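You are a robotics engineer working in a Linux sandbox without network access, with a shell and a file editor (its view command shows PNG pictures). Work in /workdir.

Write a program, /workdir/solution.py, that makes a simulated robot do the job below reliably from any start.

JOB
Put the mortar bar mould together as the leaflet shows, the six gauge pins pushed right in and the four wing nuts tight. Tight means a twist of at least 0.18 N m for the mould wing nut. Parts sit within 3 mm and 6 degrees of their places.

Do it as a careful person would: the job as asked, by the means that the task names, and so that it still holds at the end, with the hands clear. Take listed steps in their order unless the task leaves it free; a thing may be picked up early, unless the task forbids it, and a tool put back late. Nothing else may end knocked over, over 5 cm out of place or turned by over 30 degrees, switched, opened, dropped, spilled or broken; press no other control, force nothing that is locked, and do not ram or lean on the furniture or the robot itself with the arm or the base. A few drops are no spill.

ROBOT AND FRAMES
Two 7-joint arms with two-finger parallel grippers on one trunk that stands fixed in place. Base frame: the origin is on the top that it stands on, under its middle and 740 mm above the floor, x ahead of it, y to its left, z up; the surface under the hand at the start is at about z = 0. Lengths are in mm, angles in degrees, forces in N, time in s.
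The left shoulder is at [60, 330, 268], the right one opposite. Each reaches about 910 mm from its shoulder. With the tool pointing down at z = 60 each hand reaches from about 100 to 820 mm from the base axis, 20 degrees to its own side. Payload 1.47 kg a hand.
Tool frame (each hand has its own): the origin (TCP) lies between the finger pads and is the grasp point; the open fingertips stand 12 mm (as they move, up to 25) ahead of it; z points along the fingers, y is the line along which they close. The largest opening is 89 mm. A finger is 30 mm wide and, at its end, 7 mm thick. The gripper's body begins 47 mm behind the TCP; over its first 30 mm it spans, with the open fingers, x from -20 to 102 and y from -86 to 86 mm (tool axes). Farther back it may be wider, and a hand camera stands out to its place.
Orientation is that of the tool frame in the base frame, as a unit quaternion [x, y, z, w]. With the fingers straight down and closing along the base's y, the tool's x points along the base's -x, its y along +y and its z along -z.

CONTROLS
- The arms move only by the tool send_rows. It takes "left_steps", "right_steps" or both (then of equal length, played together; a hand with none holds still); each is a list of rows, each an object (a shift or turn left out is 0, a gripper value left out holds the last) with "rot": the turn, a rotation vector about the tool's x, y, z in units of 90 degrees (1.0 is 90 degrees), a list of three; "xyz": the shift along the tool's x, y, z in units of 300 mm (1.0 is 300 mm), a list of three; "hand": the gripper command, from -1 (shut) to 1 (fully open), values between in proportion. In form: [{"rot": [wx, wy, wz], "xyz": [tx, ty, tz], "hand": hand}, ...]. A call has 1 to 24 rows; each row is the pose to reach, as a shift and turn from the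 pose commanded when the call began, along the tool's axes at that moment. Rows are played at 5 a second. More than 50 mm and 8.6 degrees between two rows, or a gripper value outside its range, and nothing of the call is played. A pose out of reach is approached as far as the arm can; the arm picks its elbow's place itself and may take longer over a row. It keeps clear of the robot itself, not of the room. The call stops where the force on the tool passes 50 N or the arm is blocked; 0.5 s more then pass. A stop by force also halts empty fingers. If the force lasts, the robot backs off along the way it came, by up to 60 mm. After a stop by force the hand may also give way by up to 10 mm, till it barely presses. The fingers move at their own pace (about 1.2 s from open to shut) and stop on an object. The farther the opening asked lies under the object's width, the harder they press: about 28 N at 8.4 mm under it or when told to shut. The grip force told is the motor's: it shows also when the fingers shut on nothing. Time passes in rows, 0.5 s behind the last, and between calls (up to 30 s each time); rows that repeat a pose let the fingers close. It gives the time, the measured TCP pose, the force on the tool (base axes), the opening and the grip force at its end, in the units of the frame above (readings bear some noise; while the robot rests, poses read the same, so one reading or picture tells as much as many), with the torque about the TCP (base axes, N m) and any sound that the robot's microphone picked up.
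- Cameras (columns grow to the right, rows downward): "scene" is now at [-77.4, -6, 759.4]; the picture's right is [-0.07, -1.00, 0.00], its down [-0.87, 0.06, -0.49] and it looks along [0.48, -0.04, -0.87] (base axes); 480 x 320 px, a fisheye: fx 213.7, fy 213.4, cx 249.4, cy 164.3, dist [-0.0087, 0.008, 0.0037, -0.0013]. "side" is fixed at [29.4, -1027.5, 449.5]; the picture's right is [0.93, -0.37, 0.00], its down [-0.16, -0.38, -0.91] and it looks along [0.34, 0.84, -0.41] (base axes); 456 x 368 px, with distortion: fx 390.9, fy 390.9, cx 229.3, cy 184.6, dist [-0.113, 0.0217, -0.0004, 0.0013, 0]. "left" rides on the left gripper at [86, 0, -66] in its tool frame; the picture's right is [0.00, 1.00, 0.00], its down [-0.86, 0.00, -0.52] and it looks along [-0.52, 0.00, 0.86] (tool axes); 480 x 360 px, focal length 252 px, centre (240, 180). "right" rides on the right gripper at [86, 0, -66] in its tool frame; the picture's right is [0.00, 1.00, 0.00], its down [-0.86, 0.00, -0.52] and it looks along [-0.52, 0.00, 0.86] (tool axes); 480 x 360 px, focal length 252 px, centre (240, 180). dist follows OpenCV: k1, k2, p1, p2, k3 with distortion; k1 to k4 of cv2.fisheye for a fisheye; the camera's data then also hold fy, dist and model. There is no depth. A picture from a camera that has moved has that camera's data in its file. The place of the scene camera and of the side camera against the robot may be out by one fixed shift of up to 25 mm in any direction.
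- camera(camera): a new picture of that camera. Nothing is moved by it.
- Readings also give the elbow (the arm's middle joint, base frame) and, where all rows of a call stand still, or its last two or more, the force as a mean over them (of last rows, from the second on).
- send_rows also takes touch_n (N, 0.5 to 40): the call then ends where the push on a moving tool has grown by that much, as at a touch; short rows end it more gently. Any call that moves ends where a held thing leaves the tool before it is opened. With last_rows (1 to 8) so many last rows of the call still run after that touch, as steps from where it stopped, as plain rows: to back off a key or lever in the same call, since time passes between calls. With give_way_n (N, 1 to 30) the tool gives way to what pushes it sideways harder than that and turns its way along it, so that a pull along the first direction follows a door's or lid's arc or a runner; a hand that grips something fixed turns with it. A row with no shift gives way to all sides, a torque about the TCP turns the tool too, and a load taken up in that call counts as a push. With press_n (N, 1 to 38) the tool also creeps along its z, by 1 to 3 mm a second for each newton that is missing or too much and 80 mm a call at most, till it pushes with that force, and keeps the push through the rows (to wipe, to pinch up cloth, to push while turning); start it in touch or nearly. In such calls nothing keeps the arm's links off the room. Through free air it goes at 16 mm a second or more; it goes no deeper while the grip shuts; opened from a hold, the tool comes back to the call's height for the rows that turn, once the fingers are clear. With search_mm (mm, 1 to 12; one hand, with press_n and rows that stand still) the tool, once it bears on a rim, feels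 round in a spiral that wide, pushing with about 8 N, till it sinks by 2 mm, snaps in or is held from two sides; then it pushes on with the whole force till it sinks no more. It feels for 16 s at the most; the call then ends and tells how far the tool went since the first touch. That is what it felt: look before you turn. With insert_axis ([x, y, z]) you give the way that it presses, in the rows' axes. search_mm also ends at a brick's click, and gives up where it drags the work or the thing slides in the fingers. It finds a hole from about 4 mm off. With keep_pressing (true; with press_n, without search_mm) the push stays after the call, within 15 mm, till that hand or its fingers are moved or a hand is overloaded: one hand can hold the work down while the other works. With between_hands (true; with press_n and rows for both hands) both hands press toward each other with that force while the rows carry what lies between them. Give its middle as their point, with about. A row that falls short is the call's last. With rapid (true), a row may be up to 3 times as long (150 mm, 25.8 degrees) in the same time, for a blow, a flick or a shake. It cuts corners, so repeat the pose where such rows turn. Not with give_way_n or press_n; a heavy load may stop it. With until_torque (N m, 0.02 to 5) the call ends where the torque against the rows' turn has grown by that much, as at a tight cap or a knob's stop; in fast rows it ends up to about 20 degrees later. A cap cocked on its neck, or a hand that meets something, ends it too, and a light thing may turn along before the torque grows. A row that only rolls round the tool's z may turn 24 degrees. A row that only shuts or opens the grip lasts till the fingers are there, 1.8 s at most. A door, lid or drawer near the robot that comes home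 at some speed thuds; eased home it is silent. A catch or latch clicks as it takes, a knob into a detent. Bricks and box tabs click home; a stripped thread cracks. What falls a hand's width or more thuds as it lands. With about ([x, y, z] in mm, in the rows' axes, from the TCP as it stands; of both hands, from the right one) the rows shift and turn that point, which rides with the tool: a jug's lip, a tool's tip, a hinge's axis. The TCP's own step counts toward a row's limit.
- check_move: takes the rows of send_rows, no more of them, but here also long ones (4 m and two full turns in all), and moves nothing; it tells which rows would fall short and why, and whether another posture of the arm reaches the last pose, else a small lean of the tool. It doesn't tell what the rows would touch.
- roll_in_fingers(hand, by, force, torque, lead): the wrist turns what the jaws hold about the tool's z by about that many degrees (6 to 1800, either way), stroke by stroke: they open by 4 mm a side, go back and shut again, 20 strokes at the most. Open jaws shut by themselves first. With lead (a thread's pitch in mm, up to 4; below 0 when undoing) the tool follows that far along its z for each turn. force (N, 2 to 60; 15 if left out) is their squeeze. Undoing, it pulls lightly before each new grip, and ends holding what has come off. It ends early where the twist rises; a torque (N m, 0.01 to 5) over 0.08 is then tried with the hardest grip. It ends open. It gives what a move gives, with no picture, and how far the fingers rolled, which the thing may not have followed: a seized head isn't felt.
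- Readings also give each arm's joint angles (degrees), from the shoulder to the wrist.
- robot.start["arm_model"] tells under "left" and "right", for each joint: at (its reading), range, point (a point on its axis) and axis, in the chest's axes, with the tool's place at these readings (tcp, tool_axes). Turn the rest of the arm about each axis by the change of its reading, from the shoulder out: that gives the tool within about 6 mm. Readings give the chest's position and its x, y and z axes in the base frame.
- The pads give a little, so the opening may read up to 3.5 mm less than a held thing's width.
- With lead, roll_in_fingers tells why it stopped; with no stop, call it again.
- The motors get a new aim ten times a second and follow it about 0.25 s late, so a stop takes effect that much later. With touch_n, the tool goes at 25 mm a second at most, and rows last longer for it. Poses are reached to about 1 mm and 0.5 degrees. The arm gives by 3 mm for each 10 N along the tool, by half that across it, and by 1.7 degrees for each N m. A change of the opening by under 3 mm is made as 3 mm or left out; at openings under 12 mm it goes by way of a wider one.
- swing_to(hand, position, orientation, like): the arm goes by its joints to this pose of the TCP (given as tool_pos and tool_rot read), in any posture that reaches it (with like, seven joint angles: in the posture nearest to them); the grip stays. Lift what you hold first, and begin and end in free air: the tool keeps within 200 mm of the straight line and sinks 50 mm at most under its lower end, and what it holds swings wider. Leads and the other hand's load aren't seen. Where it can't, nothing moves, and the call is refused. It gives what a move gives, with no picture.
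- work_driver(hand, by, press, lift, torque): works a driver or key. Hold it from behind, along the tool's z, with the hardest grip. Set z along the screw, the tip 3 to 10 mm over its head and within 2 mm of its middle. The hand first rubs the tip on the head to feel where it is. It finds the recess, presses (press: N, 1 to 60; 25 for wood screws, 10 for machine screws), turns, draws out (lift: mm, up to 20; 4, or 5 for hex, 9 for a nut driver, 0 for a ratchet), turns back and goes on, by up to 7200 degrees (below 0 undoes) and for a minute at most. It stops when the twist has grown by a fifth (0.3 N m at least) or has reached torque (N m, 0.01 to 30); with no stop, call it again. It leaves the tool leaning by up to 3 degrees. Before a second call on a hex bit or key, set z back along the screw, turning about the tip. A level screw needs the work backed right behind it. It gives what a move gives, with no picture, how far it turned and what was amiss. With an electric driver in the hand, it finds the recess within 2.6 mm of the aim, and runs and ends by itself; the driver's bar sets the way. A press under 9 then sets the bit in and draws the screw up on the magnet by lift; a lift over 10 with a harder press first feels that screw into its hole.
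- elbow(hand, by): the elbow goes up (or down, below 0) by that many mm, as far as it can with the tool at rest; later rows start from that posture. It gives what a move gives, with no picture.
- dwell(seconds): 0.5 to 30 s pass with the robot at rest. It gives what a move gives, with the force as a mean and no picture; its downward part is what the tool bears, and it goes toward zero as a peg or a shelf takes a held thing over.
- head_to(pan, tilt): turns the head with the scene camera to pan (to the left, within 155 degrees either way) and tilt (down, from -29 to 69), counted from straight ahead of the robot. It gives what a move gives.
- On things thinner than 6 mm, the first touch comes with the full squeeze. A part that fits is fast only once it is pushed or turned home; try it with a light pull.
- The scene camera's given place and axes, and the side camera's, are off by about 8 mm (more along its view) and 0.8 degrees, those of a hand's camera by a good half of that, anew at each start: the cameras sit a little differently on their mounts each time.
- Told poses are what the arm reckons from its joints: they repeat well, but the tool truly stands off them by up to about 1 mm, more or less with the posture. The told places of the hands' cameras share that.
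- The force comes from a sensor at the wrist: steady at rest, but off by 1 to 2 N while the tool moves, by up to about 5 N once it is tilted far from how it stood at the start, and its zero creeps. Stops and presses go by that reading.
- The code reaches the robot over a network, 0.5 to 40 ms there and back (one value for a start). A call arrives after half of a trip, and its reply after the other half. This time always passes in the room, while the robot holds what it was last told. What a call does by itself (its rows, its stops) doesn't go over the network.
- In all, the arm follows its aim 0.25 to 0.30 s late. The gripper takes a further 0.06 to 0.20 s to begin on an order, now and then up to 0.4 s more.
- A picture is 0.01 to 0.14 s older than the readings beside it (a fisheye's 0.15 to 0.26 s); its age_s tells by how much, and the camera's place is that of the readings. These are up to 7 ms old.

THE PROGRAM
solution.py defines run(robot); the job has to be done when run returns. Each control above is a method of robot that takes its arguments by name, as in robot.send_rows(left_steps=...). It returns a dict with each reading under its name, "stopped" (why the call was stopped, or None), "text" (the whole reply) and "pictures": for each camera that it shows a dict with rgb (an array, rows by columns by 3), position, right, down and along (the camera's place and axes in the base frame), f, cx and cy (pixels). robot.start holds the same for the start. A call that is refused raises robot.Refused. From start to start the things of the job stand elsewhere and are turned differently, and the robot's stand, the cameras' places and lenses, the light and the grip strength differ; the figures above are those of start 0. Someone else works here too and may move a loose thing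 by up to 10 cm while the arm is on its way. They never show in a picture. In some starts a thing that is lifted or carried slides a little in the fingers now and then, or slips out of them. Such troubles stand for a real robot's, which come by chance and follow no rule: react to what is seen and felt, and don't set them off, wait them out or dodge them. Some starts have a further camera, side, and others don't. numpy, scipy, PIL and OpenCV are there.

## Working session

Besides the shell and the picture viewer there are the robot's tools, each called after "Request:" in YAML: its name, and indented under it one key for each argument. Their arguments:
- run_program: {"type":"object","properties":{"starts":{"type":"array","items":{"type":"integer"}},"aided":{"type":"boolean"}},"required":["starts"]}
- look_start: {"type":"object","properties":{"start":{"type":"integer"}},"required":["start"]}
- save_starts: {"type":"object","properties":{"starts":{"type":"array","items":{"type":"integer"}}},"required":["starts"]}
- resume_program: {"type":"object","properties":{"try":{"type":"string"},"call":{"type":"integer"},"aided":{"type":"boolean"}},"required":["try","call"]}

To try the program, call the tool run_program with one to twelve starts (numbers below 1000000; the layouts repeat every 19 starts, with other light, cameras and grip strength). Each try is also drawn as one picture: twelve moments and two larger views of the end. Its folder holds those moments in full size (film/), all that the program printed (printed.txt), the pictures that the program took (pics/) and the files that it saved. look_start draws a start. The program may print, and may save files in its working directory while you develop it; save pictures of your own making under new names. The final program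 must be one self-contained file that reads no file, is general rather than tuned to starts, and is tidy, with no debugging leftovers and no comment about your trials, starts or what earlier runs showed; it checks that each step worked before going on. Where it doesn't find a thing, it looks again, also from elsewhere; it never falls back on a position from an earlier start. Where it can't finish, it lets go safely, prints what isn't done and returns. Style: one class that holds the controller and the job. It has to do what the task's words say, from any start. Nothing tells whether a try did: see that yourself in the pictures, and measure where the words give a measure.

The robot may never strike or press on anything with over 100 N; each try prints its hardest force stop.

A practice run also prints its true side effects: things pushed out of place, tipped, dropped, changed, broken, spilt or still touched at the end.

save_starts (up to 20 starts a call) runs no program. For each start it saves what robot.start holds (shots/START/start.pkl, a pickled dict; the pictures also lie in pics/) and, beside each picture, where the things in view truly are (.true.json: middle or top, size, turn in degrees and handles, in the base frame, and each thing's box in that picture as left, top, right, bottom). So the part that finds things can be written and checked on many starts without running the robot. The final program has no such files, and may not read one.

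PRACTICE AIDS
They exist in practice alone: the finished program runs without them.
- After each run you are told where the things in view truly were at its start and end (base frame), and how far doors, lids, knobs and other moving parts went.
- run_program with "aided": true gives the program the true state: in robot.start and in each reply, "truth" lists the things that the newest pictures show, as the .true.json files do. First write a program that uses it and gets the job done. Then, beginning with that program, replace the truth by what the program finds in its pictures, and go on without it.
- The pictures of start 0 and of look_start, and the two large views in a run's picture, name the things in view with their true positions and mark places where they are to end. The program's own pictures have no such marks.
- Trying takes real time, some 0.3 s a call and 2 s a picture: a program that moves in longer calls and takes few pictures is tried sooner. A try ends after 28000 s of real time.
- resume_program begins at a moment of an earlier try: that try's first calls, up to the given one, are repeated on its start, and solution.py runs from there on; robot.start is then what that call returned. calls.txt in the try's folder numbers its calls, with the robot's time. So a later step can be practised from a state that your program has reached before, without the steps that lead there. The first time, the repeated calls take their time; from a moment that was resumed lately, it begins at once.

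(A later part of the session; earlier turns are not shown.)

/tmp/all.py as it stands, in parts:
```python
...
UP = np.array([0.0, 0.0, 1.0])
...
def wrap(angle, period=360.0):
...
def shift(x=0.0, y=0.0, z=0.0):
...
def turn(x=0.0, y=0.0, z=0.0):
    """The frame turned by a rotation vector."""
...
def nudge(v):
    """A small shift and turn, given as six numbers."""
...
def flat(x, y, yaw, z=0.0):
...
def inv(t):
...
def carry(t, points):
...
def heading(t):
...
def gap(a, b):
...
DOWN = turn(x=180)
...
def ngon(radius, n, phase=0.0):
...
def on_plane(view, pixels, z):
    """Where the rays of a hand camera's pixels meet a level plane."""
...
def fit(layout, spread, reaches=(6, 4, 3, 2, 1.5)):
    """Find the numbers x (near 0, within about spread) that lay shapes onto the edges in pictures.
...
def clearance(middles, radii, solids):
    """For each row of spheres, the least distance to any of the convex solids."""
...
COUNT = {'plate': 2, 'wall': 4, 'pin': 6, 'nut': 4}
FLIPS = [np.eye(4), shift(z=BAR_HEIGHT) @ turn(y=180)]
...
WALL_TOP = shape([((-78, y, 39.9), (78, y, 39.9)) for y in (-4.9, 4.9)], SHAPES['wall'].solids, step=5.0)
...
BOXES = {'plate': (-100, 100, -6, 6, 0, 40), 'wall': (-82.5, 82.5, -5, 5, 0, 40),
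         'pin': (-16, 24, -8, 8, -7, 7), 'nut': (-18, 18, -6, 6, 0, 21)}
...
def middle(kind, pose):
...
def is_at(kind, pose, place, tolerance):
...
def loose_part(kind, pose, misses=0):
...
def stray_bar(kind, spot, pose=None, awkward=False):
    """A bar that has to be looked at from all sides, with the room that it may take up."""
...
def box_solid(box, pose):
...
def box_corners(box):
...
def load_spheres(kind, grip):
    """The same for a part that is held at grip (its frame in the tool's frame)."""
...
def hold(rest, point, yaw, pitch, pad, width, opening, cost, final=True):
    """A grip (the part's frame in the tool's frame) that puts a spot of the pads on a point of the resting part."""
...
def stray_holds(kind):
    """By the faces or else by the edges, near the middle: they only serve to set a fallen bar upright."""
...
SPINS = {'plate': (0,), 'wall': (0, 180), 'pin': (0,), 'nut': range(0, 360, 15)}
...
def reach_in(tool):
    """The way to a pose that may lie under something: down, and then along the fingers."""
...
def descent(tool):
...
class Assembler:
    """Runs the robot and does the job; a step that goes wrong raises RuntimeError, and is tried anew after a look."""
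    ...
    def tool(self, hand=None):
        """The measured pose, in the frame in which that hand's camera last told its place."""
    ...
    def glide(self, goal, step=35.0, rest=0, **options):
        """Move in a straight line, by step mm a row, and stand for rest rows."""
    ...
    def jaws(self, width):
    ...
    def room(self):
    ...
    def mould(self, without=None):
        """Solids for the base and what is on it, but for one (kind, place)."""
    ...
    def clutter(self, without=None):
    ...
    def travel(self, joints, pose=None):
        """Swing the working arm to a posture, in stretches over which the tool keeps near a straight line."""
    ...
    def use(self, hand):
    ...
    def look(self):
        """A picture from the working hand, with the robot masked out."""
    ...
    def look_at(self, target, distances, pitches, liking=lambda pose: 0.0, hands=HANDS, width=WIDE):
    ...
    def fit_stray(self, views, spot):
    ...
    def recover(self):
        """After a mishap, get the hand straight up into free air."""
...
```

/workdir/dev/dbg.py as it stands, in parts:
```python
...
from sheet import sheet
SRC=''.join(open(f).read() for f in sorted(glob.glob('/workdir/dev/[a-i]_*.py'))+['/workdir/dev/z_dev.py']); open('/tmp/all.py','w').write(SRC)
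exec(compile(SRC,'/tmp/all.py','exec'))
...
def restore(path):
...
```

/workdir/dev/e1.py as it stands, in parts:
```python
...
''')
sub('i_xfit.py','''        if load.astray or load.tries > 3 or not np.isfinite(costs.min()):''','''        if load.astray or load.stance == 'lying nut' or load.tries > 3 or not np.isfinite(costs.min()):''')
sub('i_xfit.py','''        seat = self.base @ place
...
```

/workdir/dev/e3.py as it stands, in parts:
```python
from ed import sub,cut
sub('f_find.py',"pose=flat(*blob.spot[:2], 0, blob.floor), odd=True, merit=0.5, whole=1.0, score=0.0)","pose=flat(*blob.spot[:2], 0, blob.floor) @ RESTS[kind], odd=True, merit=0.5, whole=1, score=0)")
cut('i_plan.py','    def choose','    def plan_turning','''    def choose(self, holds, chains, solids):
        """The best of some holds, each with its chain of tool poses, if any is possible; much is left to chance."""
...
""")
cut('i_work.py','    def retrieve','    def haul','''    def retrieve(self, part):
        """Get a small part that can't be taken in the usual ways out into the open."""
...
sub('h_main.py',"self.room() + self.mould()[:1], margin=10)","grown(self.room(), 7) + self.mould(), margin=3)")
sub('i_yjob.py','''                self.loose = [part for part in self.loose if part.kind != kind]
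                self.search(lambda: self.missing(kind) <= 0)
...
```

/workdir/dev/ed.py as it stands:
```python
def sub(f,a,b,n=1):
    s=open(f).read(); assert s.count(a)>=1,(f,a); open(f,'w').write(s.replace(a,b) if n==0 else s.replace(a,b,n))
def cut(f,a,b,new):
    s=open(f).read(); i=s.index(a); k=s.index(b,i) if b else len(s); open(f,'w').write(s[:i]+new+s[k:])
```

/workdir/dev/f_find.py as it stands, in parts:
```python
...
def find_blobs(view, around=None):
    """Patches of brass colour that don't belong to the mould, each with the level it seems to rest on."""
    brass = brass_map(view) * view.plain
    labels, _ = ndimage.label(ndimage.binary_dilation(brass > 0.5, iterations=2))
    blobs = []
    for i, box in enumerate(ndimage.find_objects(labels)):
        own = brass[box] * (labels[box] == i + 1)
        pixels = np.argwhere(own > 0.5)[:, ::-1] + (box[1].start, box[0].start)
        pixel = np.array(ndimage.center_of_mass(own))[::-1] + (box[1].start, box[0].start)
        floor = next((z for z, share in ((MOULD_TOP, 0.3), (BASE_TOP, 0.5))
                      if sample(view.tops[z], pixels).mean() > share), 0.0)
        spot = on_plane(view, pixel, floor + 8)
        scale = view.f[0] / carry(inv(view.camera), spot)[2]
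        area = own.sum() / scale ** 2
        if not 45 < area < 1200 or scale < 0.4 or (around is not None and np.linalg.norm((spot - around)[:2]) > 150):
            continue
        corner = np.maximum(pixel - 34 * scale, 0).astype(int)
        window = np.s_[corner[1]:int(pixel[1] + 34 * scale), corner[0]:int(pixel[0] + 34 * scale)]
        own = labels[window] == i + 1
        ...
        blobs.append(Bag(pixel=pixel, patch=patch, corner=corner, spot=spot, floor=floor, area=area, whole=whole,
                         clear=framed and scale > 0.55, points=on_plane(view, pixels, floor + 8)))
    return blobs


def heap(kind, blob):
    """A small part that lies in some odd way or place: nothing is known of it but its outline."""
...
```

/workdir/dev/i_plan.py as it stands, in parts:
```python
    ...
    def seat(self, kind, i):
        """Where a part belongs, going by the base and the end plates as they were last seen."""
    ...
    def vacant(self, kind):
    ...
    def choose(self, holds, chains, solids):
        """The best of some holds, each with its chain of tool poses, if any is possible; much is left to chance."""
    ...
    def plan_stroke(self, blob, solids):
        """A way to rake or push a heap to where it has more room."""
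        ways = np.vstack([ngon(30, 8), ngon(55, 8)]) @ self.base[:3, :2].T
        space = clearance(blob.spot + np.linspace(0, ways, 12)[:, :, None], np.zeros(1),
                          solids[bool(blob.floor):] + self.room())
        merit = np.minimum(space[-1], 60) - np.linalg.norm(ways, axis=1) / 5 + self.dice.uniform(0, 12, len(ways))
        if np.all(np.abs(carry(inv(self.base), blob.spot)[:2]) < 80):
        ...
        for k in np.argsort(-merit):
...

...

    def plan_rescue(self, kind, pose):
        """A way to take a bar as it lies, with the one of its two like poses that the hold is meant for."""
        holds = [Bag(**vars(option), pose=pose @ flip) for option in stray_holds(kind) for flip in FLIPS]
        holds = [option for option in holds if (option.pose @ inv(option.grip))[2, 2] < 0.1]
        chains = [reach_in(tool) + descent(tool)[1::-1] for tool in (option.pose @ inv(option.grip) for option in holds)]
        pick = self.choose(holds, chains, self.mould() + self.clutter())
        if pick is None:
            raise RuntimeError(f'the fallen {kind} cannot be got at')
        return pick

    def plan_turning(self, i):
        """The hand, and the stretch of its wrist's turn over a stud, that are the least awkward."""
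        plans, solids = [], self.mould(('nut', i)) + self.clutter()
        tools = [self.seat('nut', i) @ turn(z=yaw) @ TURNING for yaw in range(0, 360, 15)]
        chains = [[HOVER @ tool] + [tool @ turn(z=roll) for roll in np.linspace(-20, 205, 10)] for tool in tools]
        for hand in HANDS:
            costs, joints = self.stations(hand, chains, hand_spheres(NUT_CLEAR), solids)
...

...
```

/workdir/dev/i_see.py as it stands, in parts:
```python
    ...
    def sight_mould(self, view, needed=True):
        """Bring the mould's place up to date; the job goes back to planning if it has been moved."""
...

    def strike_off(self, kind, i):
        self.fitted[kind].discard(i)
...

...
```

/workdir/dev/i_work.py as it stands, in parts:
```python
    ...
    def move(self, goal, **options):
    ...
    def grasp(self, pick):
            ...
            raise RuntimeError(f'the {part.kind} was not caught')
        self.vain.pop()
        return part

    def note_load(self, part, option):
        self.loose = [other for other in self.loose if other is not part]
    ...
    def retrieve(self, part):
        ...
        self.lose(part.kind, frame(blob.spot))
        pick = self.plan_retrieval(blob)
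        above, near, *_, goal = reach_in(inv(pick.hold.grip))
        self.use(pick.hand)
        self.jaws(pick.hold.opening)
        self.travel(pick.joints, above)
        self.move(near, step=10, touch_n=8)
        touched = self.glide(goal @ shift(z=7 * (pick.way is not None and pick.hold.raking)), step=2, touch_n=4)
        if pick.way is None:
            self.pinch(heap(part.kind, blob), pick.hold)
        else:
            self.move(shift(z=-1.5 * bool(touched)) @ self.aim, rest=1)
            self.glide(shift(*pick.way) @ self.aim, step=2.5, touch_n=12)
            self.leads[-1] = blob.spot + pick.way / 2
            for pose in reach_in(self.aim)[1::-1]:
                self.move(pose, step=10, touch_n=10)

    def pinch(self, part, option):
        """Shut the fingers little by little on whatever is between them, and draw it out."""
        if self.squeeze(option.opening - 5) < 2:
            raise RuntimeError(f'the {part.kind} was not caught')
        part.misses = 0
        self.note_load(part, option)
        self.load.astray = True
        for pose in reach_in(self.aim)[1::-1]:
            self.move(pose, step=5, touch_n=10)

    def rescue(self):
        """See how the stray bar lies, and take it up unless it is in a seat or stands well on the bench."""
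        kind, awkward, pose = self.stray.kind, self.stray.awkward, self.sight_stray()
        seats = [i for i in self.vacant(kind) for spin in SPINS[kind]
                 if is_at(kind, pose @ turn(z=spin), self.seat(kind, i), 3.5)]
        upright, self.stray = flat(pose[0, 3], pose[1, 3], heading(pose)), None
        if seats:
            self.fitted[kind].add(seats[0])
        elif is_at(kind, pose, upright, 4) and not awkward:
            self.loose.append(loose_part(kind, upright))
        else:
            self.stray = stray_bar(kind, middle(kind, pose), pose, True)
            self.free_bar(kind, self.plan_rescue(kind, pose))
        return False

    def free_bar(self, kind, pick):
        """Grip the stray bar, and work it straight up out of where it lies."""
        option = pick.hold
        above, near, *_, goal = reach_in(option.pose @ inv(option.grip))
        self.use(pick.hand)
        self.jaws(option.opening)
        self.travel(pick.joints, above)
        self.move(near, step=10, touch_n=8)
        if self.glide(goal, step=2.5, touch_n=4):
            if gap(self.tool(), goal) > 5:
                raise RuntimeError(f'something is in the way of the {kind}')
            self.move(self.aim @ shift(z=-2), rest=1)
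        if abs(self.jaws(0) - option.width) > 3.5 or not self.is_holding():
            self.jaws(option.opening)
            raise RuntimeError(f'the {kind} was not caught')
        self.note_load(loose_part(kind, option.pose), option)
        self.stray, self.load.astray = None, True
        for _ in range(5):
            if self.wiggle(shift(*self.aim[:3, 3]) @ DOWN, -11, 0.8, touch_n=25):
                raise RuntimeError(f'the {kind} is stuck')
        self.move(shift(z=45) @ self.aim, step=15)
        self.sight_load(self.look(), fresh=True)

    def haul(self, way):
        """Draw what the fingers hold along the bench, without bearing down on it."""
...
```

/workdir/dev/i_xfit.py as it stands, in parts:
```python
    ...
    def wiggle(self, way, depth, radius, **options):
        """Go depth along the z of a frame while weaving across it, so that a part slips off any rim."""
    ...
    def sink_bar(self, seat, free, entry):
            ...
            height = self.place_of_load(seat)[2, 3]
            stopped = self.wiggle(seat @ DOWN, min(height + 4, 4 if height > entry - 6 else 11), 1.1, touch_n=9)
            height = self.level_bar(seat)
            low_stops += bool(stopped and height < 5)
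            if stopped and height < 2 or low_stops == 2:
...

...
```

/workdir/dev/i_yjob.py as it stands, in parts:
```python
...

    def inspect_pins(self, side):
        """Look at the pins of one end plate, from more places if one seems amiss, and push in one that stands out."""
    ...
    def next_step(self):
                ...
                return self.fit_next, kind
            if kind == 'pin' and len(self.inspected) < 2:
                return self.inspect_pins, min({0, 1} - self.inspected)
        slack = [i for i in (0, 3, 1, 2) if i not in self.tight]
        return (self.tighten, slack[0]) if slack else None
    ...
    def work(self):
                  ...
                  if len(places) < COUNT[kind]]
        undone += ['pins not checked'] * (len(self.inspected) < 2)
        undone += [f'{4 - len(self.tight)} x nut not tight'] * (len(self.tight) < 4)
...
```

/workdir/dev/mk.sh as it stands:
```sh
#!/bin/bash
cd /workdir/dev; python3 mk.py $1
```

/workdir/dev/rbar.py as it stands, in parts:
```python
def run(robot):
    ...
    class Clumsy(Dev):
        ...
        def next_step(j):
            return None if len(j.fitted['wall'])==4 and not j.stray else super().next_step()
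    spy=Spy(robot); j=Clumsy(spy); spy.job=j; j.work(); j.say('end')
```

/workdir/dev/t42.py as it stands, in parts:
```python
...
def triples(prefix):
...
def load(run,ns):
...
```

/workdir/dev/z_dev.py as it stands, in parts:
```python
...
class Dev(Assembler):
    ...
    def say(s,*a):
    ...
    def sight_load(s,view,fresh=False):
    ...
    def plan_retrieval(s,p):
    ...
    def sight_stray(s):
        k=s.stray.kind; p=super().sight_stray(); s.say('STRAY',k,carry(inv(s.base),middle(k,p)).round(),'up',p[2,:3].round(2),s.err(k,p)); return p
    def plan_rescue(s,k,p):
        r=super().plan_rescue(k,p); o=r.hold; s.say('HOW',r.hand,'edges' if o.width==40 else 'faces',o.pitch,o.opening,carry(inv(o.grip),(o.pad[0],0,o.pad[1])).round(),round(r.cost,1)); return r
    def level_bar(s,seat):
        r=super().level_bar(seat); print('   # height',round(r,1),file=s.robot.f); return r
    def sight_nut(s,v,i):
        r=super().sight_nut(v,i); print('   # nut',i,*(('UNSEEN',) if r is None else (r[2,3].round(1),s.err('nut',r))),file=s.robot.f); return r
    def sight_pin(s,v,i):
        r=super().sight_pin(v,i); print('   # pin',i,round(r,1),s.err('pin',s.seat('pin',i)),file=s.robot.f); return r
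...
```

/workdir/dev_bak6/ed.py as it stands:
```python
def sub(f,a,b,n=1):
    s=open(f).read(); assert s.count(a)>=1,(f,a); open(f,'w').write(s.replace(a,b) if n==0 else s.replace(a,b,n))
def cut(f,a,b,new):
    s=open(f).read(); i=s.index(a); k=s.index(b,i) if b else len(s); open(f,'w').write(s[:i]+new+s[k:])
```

```bash
cd /workdir/dev; cat > /tmp/e.py <<'E'
from ed import sub,cut
sub('i_plan.py','''        """A way to rake or push a heap to where it has more room."""
        ways = np.vstack([ngon(30, 8), ngon(55, 8)]) @ self.base[:3, :2].T
        space = clearance(blob.spot + np.linspace(0, ways, 12)[:, :, None], np.zeros(1),
                          solids[bool(blob.floor):] + self.room())
''','''        """A way to rake or push a heap to where it has more room."""
        ways = np.vstack([ngon(30, 8), ngon(55, 8)]) @ self.base[:3, :2].T
        space = clearance(blob.core[:, :3] + np.linspace(0, ways, 12)[:, :, None], blob.core[:, 3],
                          solids[bool(blob.floor):] + self.room())
''')
sub('f_find.py',"clear=framed and scale > 0.55, points=on_plane(view, pixels, floor + 8)))","clear=framed and scale > 0.55, points=on_plane(view, pixels, floor + 8),\n                         core=np.append(spot, 0)[None]))")
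cut('i_plan.py',"    def plan_rescue(","    def plan_turning(",'''    def plan_rescue(self, kind, pose):
        """A way to take a bar as it lies, with the one of its two like poses that the hold is meant for."""
        holds = [Bag(**vars(option), pose=pose @ flip) for option in stray_holds(kind) for flip in FLIPS]
        holds = [option for option in holds if (option.pose @ inv(option.grip))[2, 2] < 0.1]
        tools = [option.pose @ inv(option.grip) for option in holds]
        chains = [reach_in(tool) + descent(tool)[1::-1] for tool in tools]
        return self.choose(holds, chains, self.mould() + self.clutter() + [box_solid(BOXES[kind], pose)])

    def plan_shove(self, kind, pose):
        """A way to rake or push a bar that gives no hold where it lies."""
        spot, core = middle(kind, pose), load_spheres(kind, pose)
        corners = carry(pose, box_corners(BOXES[kind]))
        bar = Bag(spot=spot, core=core, points=np.vstack([corners, core[:, :3]]), floor=(spot[2] - 6) * (spot[2] > 9))
        return self.plan_stroke(bar, self.mould() + self.clutter())

''')
cut('i_work.py',"        pick = self.plan_retrieval(blob)\n","    def pinch(",'''        pick = self.plan_retrieval(blob)
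        if pick.way is None:
            self.reach(pick, inv(pick.hold.grip))
            self.pinch(heap(part.kind, blob), pick.hold)
        else:
            self.stroke(pick)
            self.leads[-1] = blob.spot + pick.way / 2

    def reach(self, pick, goal, beyond=0.0):
        """Feel along the fingers to a pose, or a little beyond; tells whether they touched something on the way."""
        above, near, *_ = reach_in(goal)
        self.use(pick.hand)
        self.jaws(pick.hold.opening)
        self.travel(pick.joints, above)
        self.move(near, step=10, touch_n=8)
        return bool(self.glide(goal @ shift(z=beyond), step=2, touch_n=4))

    def stroke(self, pick):
        touched = self.reach(pick, inv(pick.hold.grip), 7 * pick.hold.raking)
        self.move(shift(z=-1.5 * touched) @ self.aim, rest=1)
        self.glide(shift(*pick.way) @ self.aim, step=2.5, touch_n=12)
        for pose in reach_in(self.aim)[1::-1]:
            self.move(pose, step=10, touch_n=10)

''')
cut('i_work.py',"    def rescue(self):","        if abs(self.jaws(0) - option.width) > 3.5",'''    def rescue(self):
        """See how the stray bar lies, and take it up unless it is in a seat or stands well on the bench."""
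        kind, awkward, pose = self.stray.kind, self.stray.awkward, self.sight_stray()
        seats = [i for i in self.vacant(kind) for spin in SPINS[kind]
                 if is_at(kind, pose @ turn(z=spin), self.seat(kind, i), 3.5)]
        upright, self.stray = flat(pose[0, 3], pose[1, 3], heading(pose)), None
        if seats:
            self.fitted[kind].add(seats[0])
        elif is_at(kind, pose, upright, 4) and not awkward:
            self.loose.append(loose_part(kind, upright))
        else:
            self.tackle(kind, pose)
        return False

    def tackle(self, kind, pose):
        """Take up a fallen bar; shift it first if it gives no hold, or if holds on it keep failing."""
        pick, spot = self.plan_rescue(kind, pose), middle(kind, pose)
        if pick is None or self.dice.integers(1, 7) < sum(gap(tried, pose) < 100 for tried in self.vain):
            pick = self.plan_shove(kind, pose) or pick
        self.stray = stray_bar(kind, spot, pose, True)
        if pick is None:
            raise RuntimeError(f'the fallen {kind} cannot be got at')
        if pick.way is None:
            self.free_bar(kind, pick)
        else:
            self.stroke(pick)
            self.stray, self.vain = stray_bar(kind, spot + pick.way / 2), []
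            self.recover()

    def free_bar(self, kind, pick):
        """Grip the stray bar, and work it straight up out of where it lies."""
        option = pick.hold
        goal = option.pose @ inv(option.grip)
        self.vain.append(goal)
        if self.reach(pick, goal):
            if gap(self.tool(), goal) > 5:
                raise RuntimeError(f'something is in the way of the {kind}')
            self.move(self.aim @ shift(z=-2), rest=1)
''')
sub('i_work.py','''        self.move(shift(z=45) @ self.aim, step=15)
        self.sight_load(self.look(), fresh=True)
''','''        self.vain.pop()
        self.move(shift(z=45) @ self.aim, step=15)
        self.sight_load(self.look(), fresh=True)
''')
sub('z_dev.py',"        r=super().plan_rescue(k,p); o=r.hold; s.say","        r=super().plan_rescue(k,p)\n        if r is None: return\n        o=r.hold; s.say")
sub('z_dev.py',"    def level_bar(","    def plan_shove(s,k,p):\n        r=super().plan_shove(k,p); s.say('HOW shove',r and (r.hand,r.hold.pitch,'rake' if r.hold.raking else 'push',r.way[:2].round().tolist(),round(r.cost,1))); return r\n    def level_bar(")
E
PYTHONPATH=. python3 /tmp/e.py; cat > t43.py <<'E'
from t42 import *
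T=triples('050')
for k in map(int,sys.argv[1:]):
    j,V,d=load(*T[k]); kind=j.stray.kind; f=j.fit_stray(V,j.stray.spot)
    pose=max((f.pose@F for F in FLIPS),key=lambda p:p[2,2]); j.stray=None
    r=Assembler.plan_rescue(j,kind,pose); out=[None]
    if r: o=r.hold; out=[r.hand,'edges' if o.width==40 else 'faces',o.pitch,o.opening,round(r.cost,1)]
    t=time.time(); r=Assembler.plan_shove(j,kind,pose)
    print(k,kind,carry(inv(j.base),middle(kind,pose)).round(),pose[2,:3].round(2),*out,'|',r and (r.hand,r.hold.pitch,'rake' if r.hold.raking else 'push',(j.base[:3,:3].T@r.way).round(),round(r.cost,1)),round(time.time()-t))
E
python3 t43.py 0 1 2 14 15 18 22 34 36 40
```

```text
0 plate [46. 64. 32.] [ 0. -0.  1.] right faces 0 34 2.9 | ('right', np.int64(0), 'push', array([ -0., -30.,   0.]), np.float64(3.6)) 5
1 plate [ 62. -72.  32.] [0. 0. 1.] right faces 0 34 6.3 | ('right', np.int64(-20), 'rake', array([-21.,  21.,   0.]), np.float64(4.3)) 4
2 wall [ -98. -156.    5.] [-0.  1.  0.] left edges 30 58 16.0 | ('left', np.int64(0), 'rake', array([55., -0.,  0.]), np.float64(9.1)) 2
14 plate [ 65. -32.  32.] [0. 0. 1.] right faces 0 34 0.9 | ('left', np.int64(0), 'push', array([-39.,  39.,   0.]), np.float64(4.0)) 6
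15 wall [-20. -42.  54.] [-0.29  0.01  0.96] right faces 0 34 6.3 | ('right', np.int64(0), 'rake', array([ -0., -30.,   0.]), np.float64(10.3)) 5
18 wall [-44.  71.  43.] [0.3  0.95 0.  ] right edges 0 58 10.0 | ('left', np.int64(0), 'push', array([30.,  0.,  0.]), np.float64(8.6)) 5
22 plate [86.  0. 32.] [-0.  0.  1.] right faces 0 34 1.0 | ('left', np.int64(0), 'push', array([-55.,   0.,   0.]), np.float64(2.8)) 10
34 wall [ 12. -52.  53.] [-0.27  0.    0.96] right faces 0 34 1.2 | ('right', np.int64(0), 'push', array([ 0., 30.,  0.]), np.float64(8.2)) 8
36 wall [ 49. 138.   6.] [0. 1. 0.] None | ('left', np.int64(-20), 'rake', array([ 0., 55.,  0.]), np.float64(9.9)) 3
40 wall [ 49. 138.   6.] [0.01 1.   0.  ] None | ('left', np.int64(-20), 'rake', array([ 0., 55.,  0.]), np.float64(9.8)) 2
```

```bash
cd /workdir/dev; cat > /tmp/e.py <<'E'
from ed import sub,cut
sub('i_see.py',"    def strike_off(",'''    def sight_wall(self, view, i):
        """0 to 1: how well the top edges of a wall show where they should."""
        local = inv(view.camera) @ self.seat('wall', i)
        found = fit(lambda x: [(view, WALL_TOP, local @ nudge(x), [], False)], (0.1, 0.5, 0.5, 0.1, 0.2, 0.2), (2, 1.5))
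        return found.score * (found.count > 30)

    def strike_off(''')
E
PYTHONPATH=. python3 /tmp/e.py; cat > t44.py <<'E'
from dbg import *
A,B=[],[]
for f in sorted(glob.glob('/workdir/runs/04[89]*/trace.txt')):
    ns=[l.split()[3] for l in open(f) if ' camera ' in l and ('deliver' in l or 'inspect' in l)]
    for n in ns[2:14]+ns[-4:]:
        j,v,d=restore(f[:-9]+n+'.pkl')
        if len(j.fitted['plate'])<2 or j.stray: continue
        if not Assembler.sight_mould(j,v,False): continue
        for i in range(4):
            s=j.sight_wall(v,i)
            if s>0: (A if i in j.fitted['wall'] else B).append(s)
print(len(A),np.percentile(A,[0,1,2,5,10,25,50]),len(B),np.percentile(B,[50,75,90,95,99,100]))
E
time python3 t44.py
```

```text
489 [0.46 0.5  0.61 0.79 0.87 0.97 1.  ] 151 [0.02 0.04 0.13 0.41 0.51 0.53]
real	1m18.255s
user	1m17.505s
sys	0m0.442s
```

```bash
cd /workdir/dev; cat > /tmp/e.py <<'E'
from ed import sub,cut
sub('i_yjob.py',"    def inspect_pins(",'''    def inspect_walls(self):
        """Look at the walls from above, from more places if one doesn't show in its grooves."""
        doubtful = range(COUNT['wall'])
        for yaw in heading(self.base) + self.dice.permutation(4) * 90:
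            view = self.look_at(self.base[:3, 3] + 40 * UP, (260, 320), (12, 28),
                                lambda pose: abs(wrap(heading(pose) - yaw)) / 60 * (len(doubtful) < COUNT['wall']))
            self.sight_mould(view)
            doubtful = [i for i in doubtful if self.sight_wall(view, i) < 0.6]
            if not doubtful:
                self.inspected.add('walls')
                return True
        return self.strike_off('wall', doubtful[0])

    def inspect_pins(''')
sub('i_yjob.py','''            if kind == 'pin' and len(self.inspected) < 2:
                return self.inspect_pins, min({0, 1} - self.inspected)
''','''            if kind == 'wall' and 'walls' not in self.inspected:
                return self.inspect_walls,
            if kind == 'pin' and {0, 1} - self.inspected:
                return self.inspect_pins, min({0, 1} - self.inspected)
''')
sub('i_yjob.py',"['pins not checked'] * (len(self.inspected) < 2)","['walls and pins not checked'] * (len(self.inspected) < 3)")
sub('z_dev.py',"    def sight_pin(s,v,i):","    def sight_wall(s,v,i):\n        r=super().sight_wall(v,i); print('   # wall',i,round(r,2),'UNSEEN'*(r<.6),file=s.robot.f); return r\n    def sight_pin(s,v,i):")
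sub('rbar.py',"len(j.fitted['wall'])==4 and not j.stray","'walls' in j.inspected")
E
PYTHONPATH=. python3 /tmp/e.py; grep -n "did not go in" /workdir/runs/049_start75/trace.txt | cut -c1-60; cat tr.sh ctx.sh; W=150 ./ctx.sh 049_start75 "wall did not go in" 16 0 | head -40
```

```text
413:   # MISHAP RuntimeError('the wall did not go in') ['fit
499:   # MISHAP RuntimeError('the wall did not go in') ['fit
585:   # MISHAP RuntimeError('the wall did not go in') ['fit
692:   # MISHAP RuntimeError('the wall did not go in') ['fit
778:   # MISHAP RuntimeError('the wall did not go in') ['fit
#!/bin/bash
# tr.sh run from to : compact trace
awk -v a=${2:-0} -v b=${3:-99999} '/^[0-9]/{n=$1} n>=a&&n<=b' /workdir/runs/$1/trace.txt | sed -E "s/ q \[[^]]*\]//; s/send_rows //; s/camera (left|right) //; s/\{\} //; s/, /,/g; s/'//g; s/ +/ /g" | cut -c1-${W:-170}
#!/bin/bash
# ctx.sh RUN pattern before after
grep -E "$2" -B${3:-6} -A${4:-3} /workdir/runs/$1/trace.txt | grep -v "# mould" | sed -E "s/ q \[[^]]*\]//; s/send_rows //; s/camera (left|right) //; s/\{\} //; s/, /,/g; s/'//g; s/ +/ /g; s/ T \[[^]]*\]//; s/stopped in row/stop/; s/\((left|right) hand\)//; s/\(DEV[^)]*\)//; s/RuntimeError//; s/touch_n: //" | cut -c1-${W:-135}
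286 left 1 t 522.6 [287.7,24.8,50.1] F [-0.6,0.8,6.1] w 10.0 28.2 
287 left 24 {9} t 528.0 [287.9,24.7,50.0] F [-1.1,1.4,9.1] w 10.0 28.2 
288 v080 [sink_bar,level_bar,level_bar]
 # load wall 0.92 77 same unseen
 # height -2.8
289 left 1 t 528.9 [287.9,24.7,50.0] F [-0.9,1.3,8.2] w 10.0 27.8 
290 left 24 {9} t 534.3 [287.7,24.7,50.0] F [0.8,1.9,8.1] w 10.0 27.7 
291 v081 [sink_bar,level_bar,level_bar]
 # load wall 0.93 77 [-0.1 -0. 0.2 -0. 0.1 -0. ] unseen
 # height -3.2
292 left 1 t 535.1 [287.8,24.7,50.0] F [-0.6,-0.4,7.6] w 10.0 28.1 
293 left 24 t 540.5 [287.0,25.2,55.3] F [2.9,-3.8,-7.8] w 10.0 27.5 
294 left 24 t 545.9 [287.4,25.3,67.0] F [2.7,-3.8,-7.0] w 10.0 27.8 
295 left 24 t 551.3 [287.0,25.3,76.9] F [2.4,-3.5,-7.4] w 10.0 28.3 
296 left 24 t 556.7 [286.5,25.7,89.7] F [-0.1,0.2,-5.3] w 10.0 27.7 
297 left 24 t 562.1 [286.6,26.0,100.8] F [0.3,0.3,-5.4] w 10.0 28.2 
 # MISHAP (the wall did not go in) [fit_next,deliver,lower_bar]
--
341 left 1 t 651.3 [288.1,23.0,51.0] F [0.6,0.8,-5.4] w 10.0 27.9 
342 left 24 {9} t 656.7 [288.2,22.8,50.3] F [0.2,0.5,-5.3] w 10.0 27.7 
343 v095 [sink_bar,level_bar,level_bar]
 # load wall 0.97 72 same unseen
 # height -3.3
344 left 1 t 657.6 [288.2,22.8,50.3] F [0.1,0.4,-5.1] w 10.0 28.0 
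345 left 24 {9} t 663.0 [288.1,24.1,50.5] F [0.0,0.6,-5.2] w 10.0 27.7 
346 v096 [sink_bar,level_bar,level_bar]
 # load wall 0.93 73 same unseen
 # height -3.0
347 left 1 t 663.8 [288.1,24.0,50.7] F [0.3,0.6,-5.2] w 10.0 27.6 
348 left 24 t 669.2 [288.0,22.9,61.8] F [0.5,0.5,-5.2] w 10.0 28.1 
349 left 24 t 674.6 [288.3,23.4,72.7] F [-0.2,0.5,-5.1] w 10.0 28.2 
350 left 24 t 680.0 [288.5,22.8,83.6] F [-0.2,0.4,-5.4] w 10.0 28.1 
351 left 24 t 685.4 [288.6,24.1,94.7] F [0.4,0.5,-5.6] w 10.0 28.2 
352 left 24 t 690.8 [288.6,23.6,105.8] F [0.0,0.5,-5.4] w 10.0 27.4 
 # MISHAP (the wall did not go in) [fit_next,deliver,lower_bar]
--
396 left 1 t 780.2 [288.2,23.3,50.6] F [-0.1,0.8,-2.7] w 10.0 28.2 
397 left 24 {9} t 785.6 [288.4,23.2,50.6] F [-0.1,0.9,-3.3] w 10.0 27.5 
398 v110 [sink_bar,level_bar,level_bar]
 # load wall 0.95 74 same unseen
```

```bash
cd /workdir/dev; W=130 ./tr.sh 049_start75 244 262 | sed 's/ T \[[^]]*\]//'; echo; grep -h "# height" /workdir/runs/04[89]*/trace.txt | awk '$3<1.5{printf "%d\n", ($3<0? $3-0.5:$3+0.5)}' | sort -n | uniq -c | tr '\n' ';'
```

```text
244 v066 [fit_next,pick_up,pick_up]
 # load wall 0.88 120 [-0. 0.1 0.4 0. 0. -0. ] unseen
245 swing_to left 0 t 436.8 [267.2,-10.3,125.8] F [0.1,0.3,-5.4] w 10.0 28.1 (DEV,[-6,0,6,0,0,0,0])
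246 v067 [advance,fit_next,deliver]
 # load wall 0.86 120 [ 0.4 0.1 -0.7 0. 0.4 -0. ] unseen
 # mould 0.89 726 [-0. -0.03 -0.03 -0.26 -0.18 -0.25 0.07 0.01 -0.53 0.07] unseen
247 left 5 t 439.5 [287.4,23.6,96.8] F [0.2,0.2,-5.3] w 10.0 28.0 
248 left 4 t 440.9 [287.4,23.1,90.2] F [0.3,0.3,-5.3] w 10.0 27.9 
249 left 24 t 446.3 [287.9,23.0,85.8] F [0.2,0.6,-5.2] w 10.0 27.8 
250 left 24 {touch_n: 9} t 451.7 [287.7,22.7,81.8] F [0.5,0.3,-5.0] w 10.0 27.9 
251 v068 [sink_bar,level_bar,level_bar]
 # load wall 0.77 107 same unseen
 # height 32.2
252 left 1 t 452.5 [287.7,22.8,81.7] F [0.6,0.1,-5.3] w 10.0 27.9 
253 left 24 {touch_n: 9} t 457.9 [287.7,22.6,71.1] F [0.1,0.8,-5.0] w 10.0 27.5 
254 v069 [sink_bar,level_bar,level_bar]
 # load wall 0.73 100 same unseen
 # height 21.7
255 left 1 t 458.8 [287.6,23.3,70.7] F [0.4,0.4,-5.3] w 10.0 28.1 
256 left 24 {touch_n: 9} t 464.2 [287.6,22.9,60.4] F [0.4,0.5,-5.4] w 10.0 27.8 
257 v070 [sink_bar,level_bar,level_bar]
 # load wall 0.77 94 [-1. -0.4 1.7 -0. -0.7 0. ] unseen
 # height 10.4
258 left 1 t 465.1 [287.6,23.1,59.9] F [0.4,0.4,-5.2] w 10.0 27.9 
259 left 24 {touch_n: 9} t 470.4 [287.8,22.8,50.4] F [-0.2,1.6,-0.8] w 10.0 28.0 
260 v071 [sink_bar,level_bar,level_bar]
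 # load wall 0.85 82 [-0.9 0.2 1.8 0. -0.6 -0. ] unseen
261 left 2 t 471.5 [287.5,23.9,50.5] F [-0.4,1.1,-4.0] w 10.0 28.0 
 # height -0.7
262 left 1 t 472.5 [287.4,24.1,51.0] F [0.4,-0.1,-4.0] w 10.0 28.2 

      1 -5;     17 -4;     50 -3;      7 -2;     27 -1;     61 0;     87 1;
```

```bash
cd /workdir/dev; cat > /tmp/e.py <<'E'
from ed import sub,cut
sub('i_xfit.py',"""            stopped = self.wiggle(seat @ DOWN, min(height + 4, 4 if height > entry - 6 else 11), 1.1, touch_n=9)
""","""            stopped = self.wiggle(seat @ DOWN, np.clip(height + 4, 3, 4 if height > entry - 6 else 11), 1.1, touch_n=9)
""")
sub('i_xfit.py',"low_stops += bool(stopped and height < 5)","low_stops += bool(height < (5 if stopped else -1.5))")
E
PYTHONPATH=. python3 /tmp/e.py; grep -c "# height -[2-5]" /workdir/runs/04[89]*/trace.txt | grep -v ":0"; ./mk.sh rbar.py
```

```text
/workdir/runs/048_start59/trace.txt:3
/workdir/runs/048_start61/trace.txt:11
/workdir/runs/048_start66/trace.txt:10
/workdir/runs/049_start75/trace.txt:49
```

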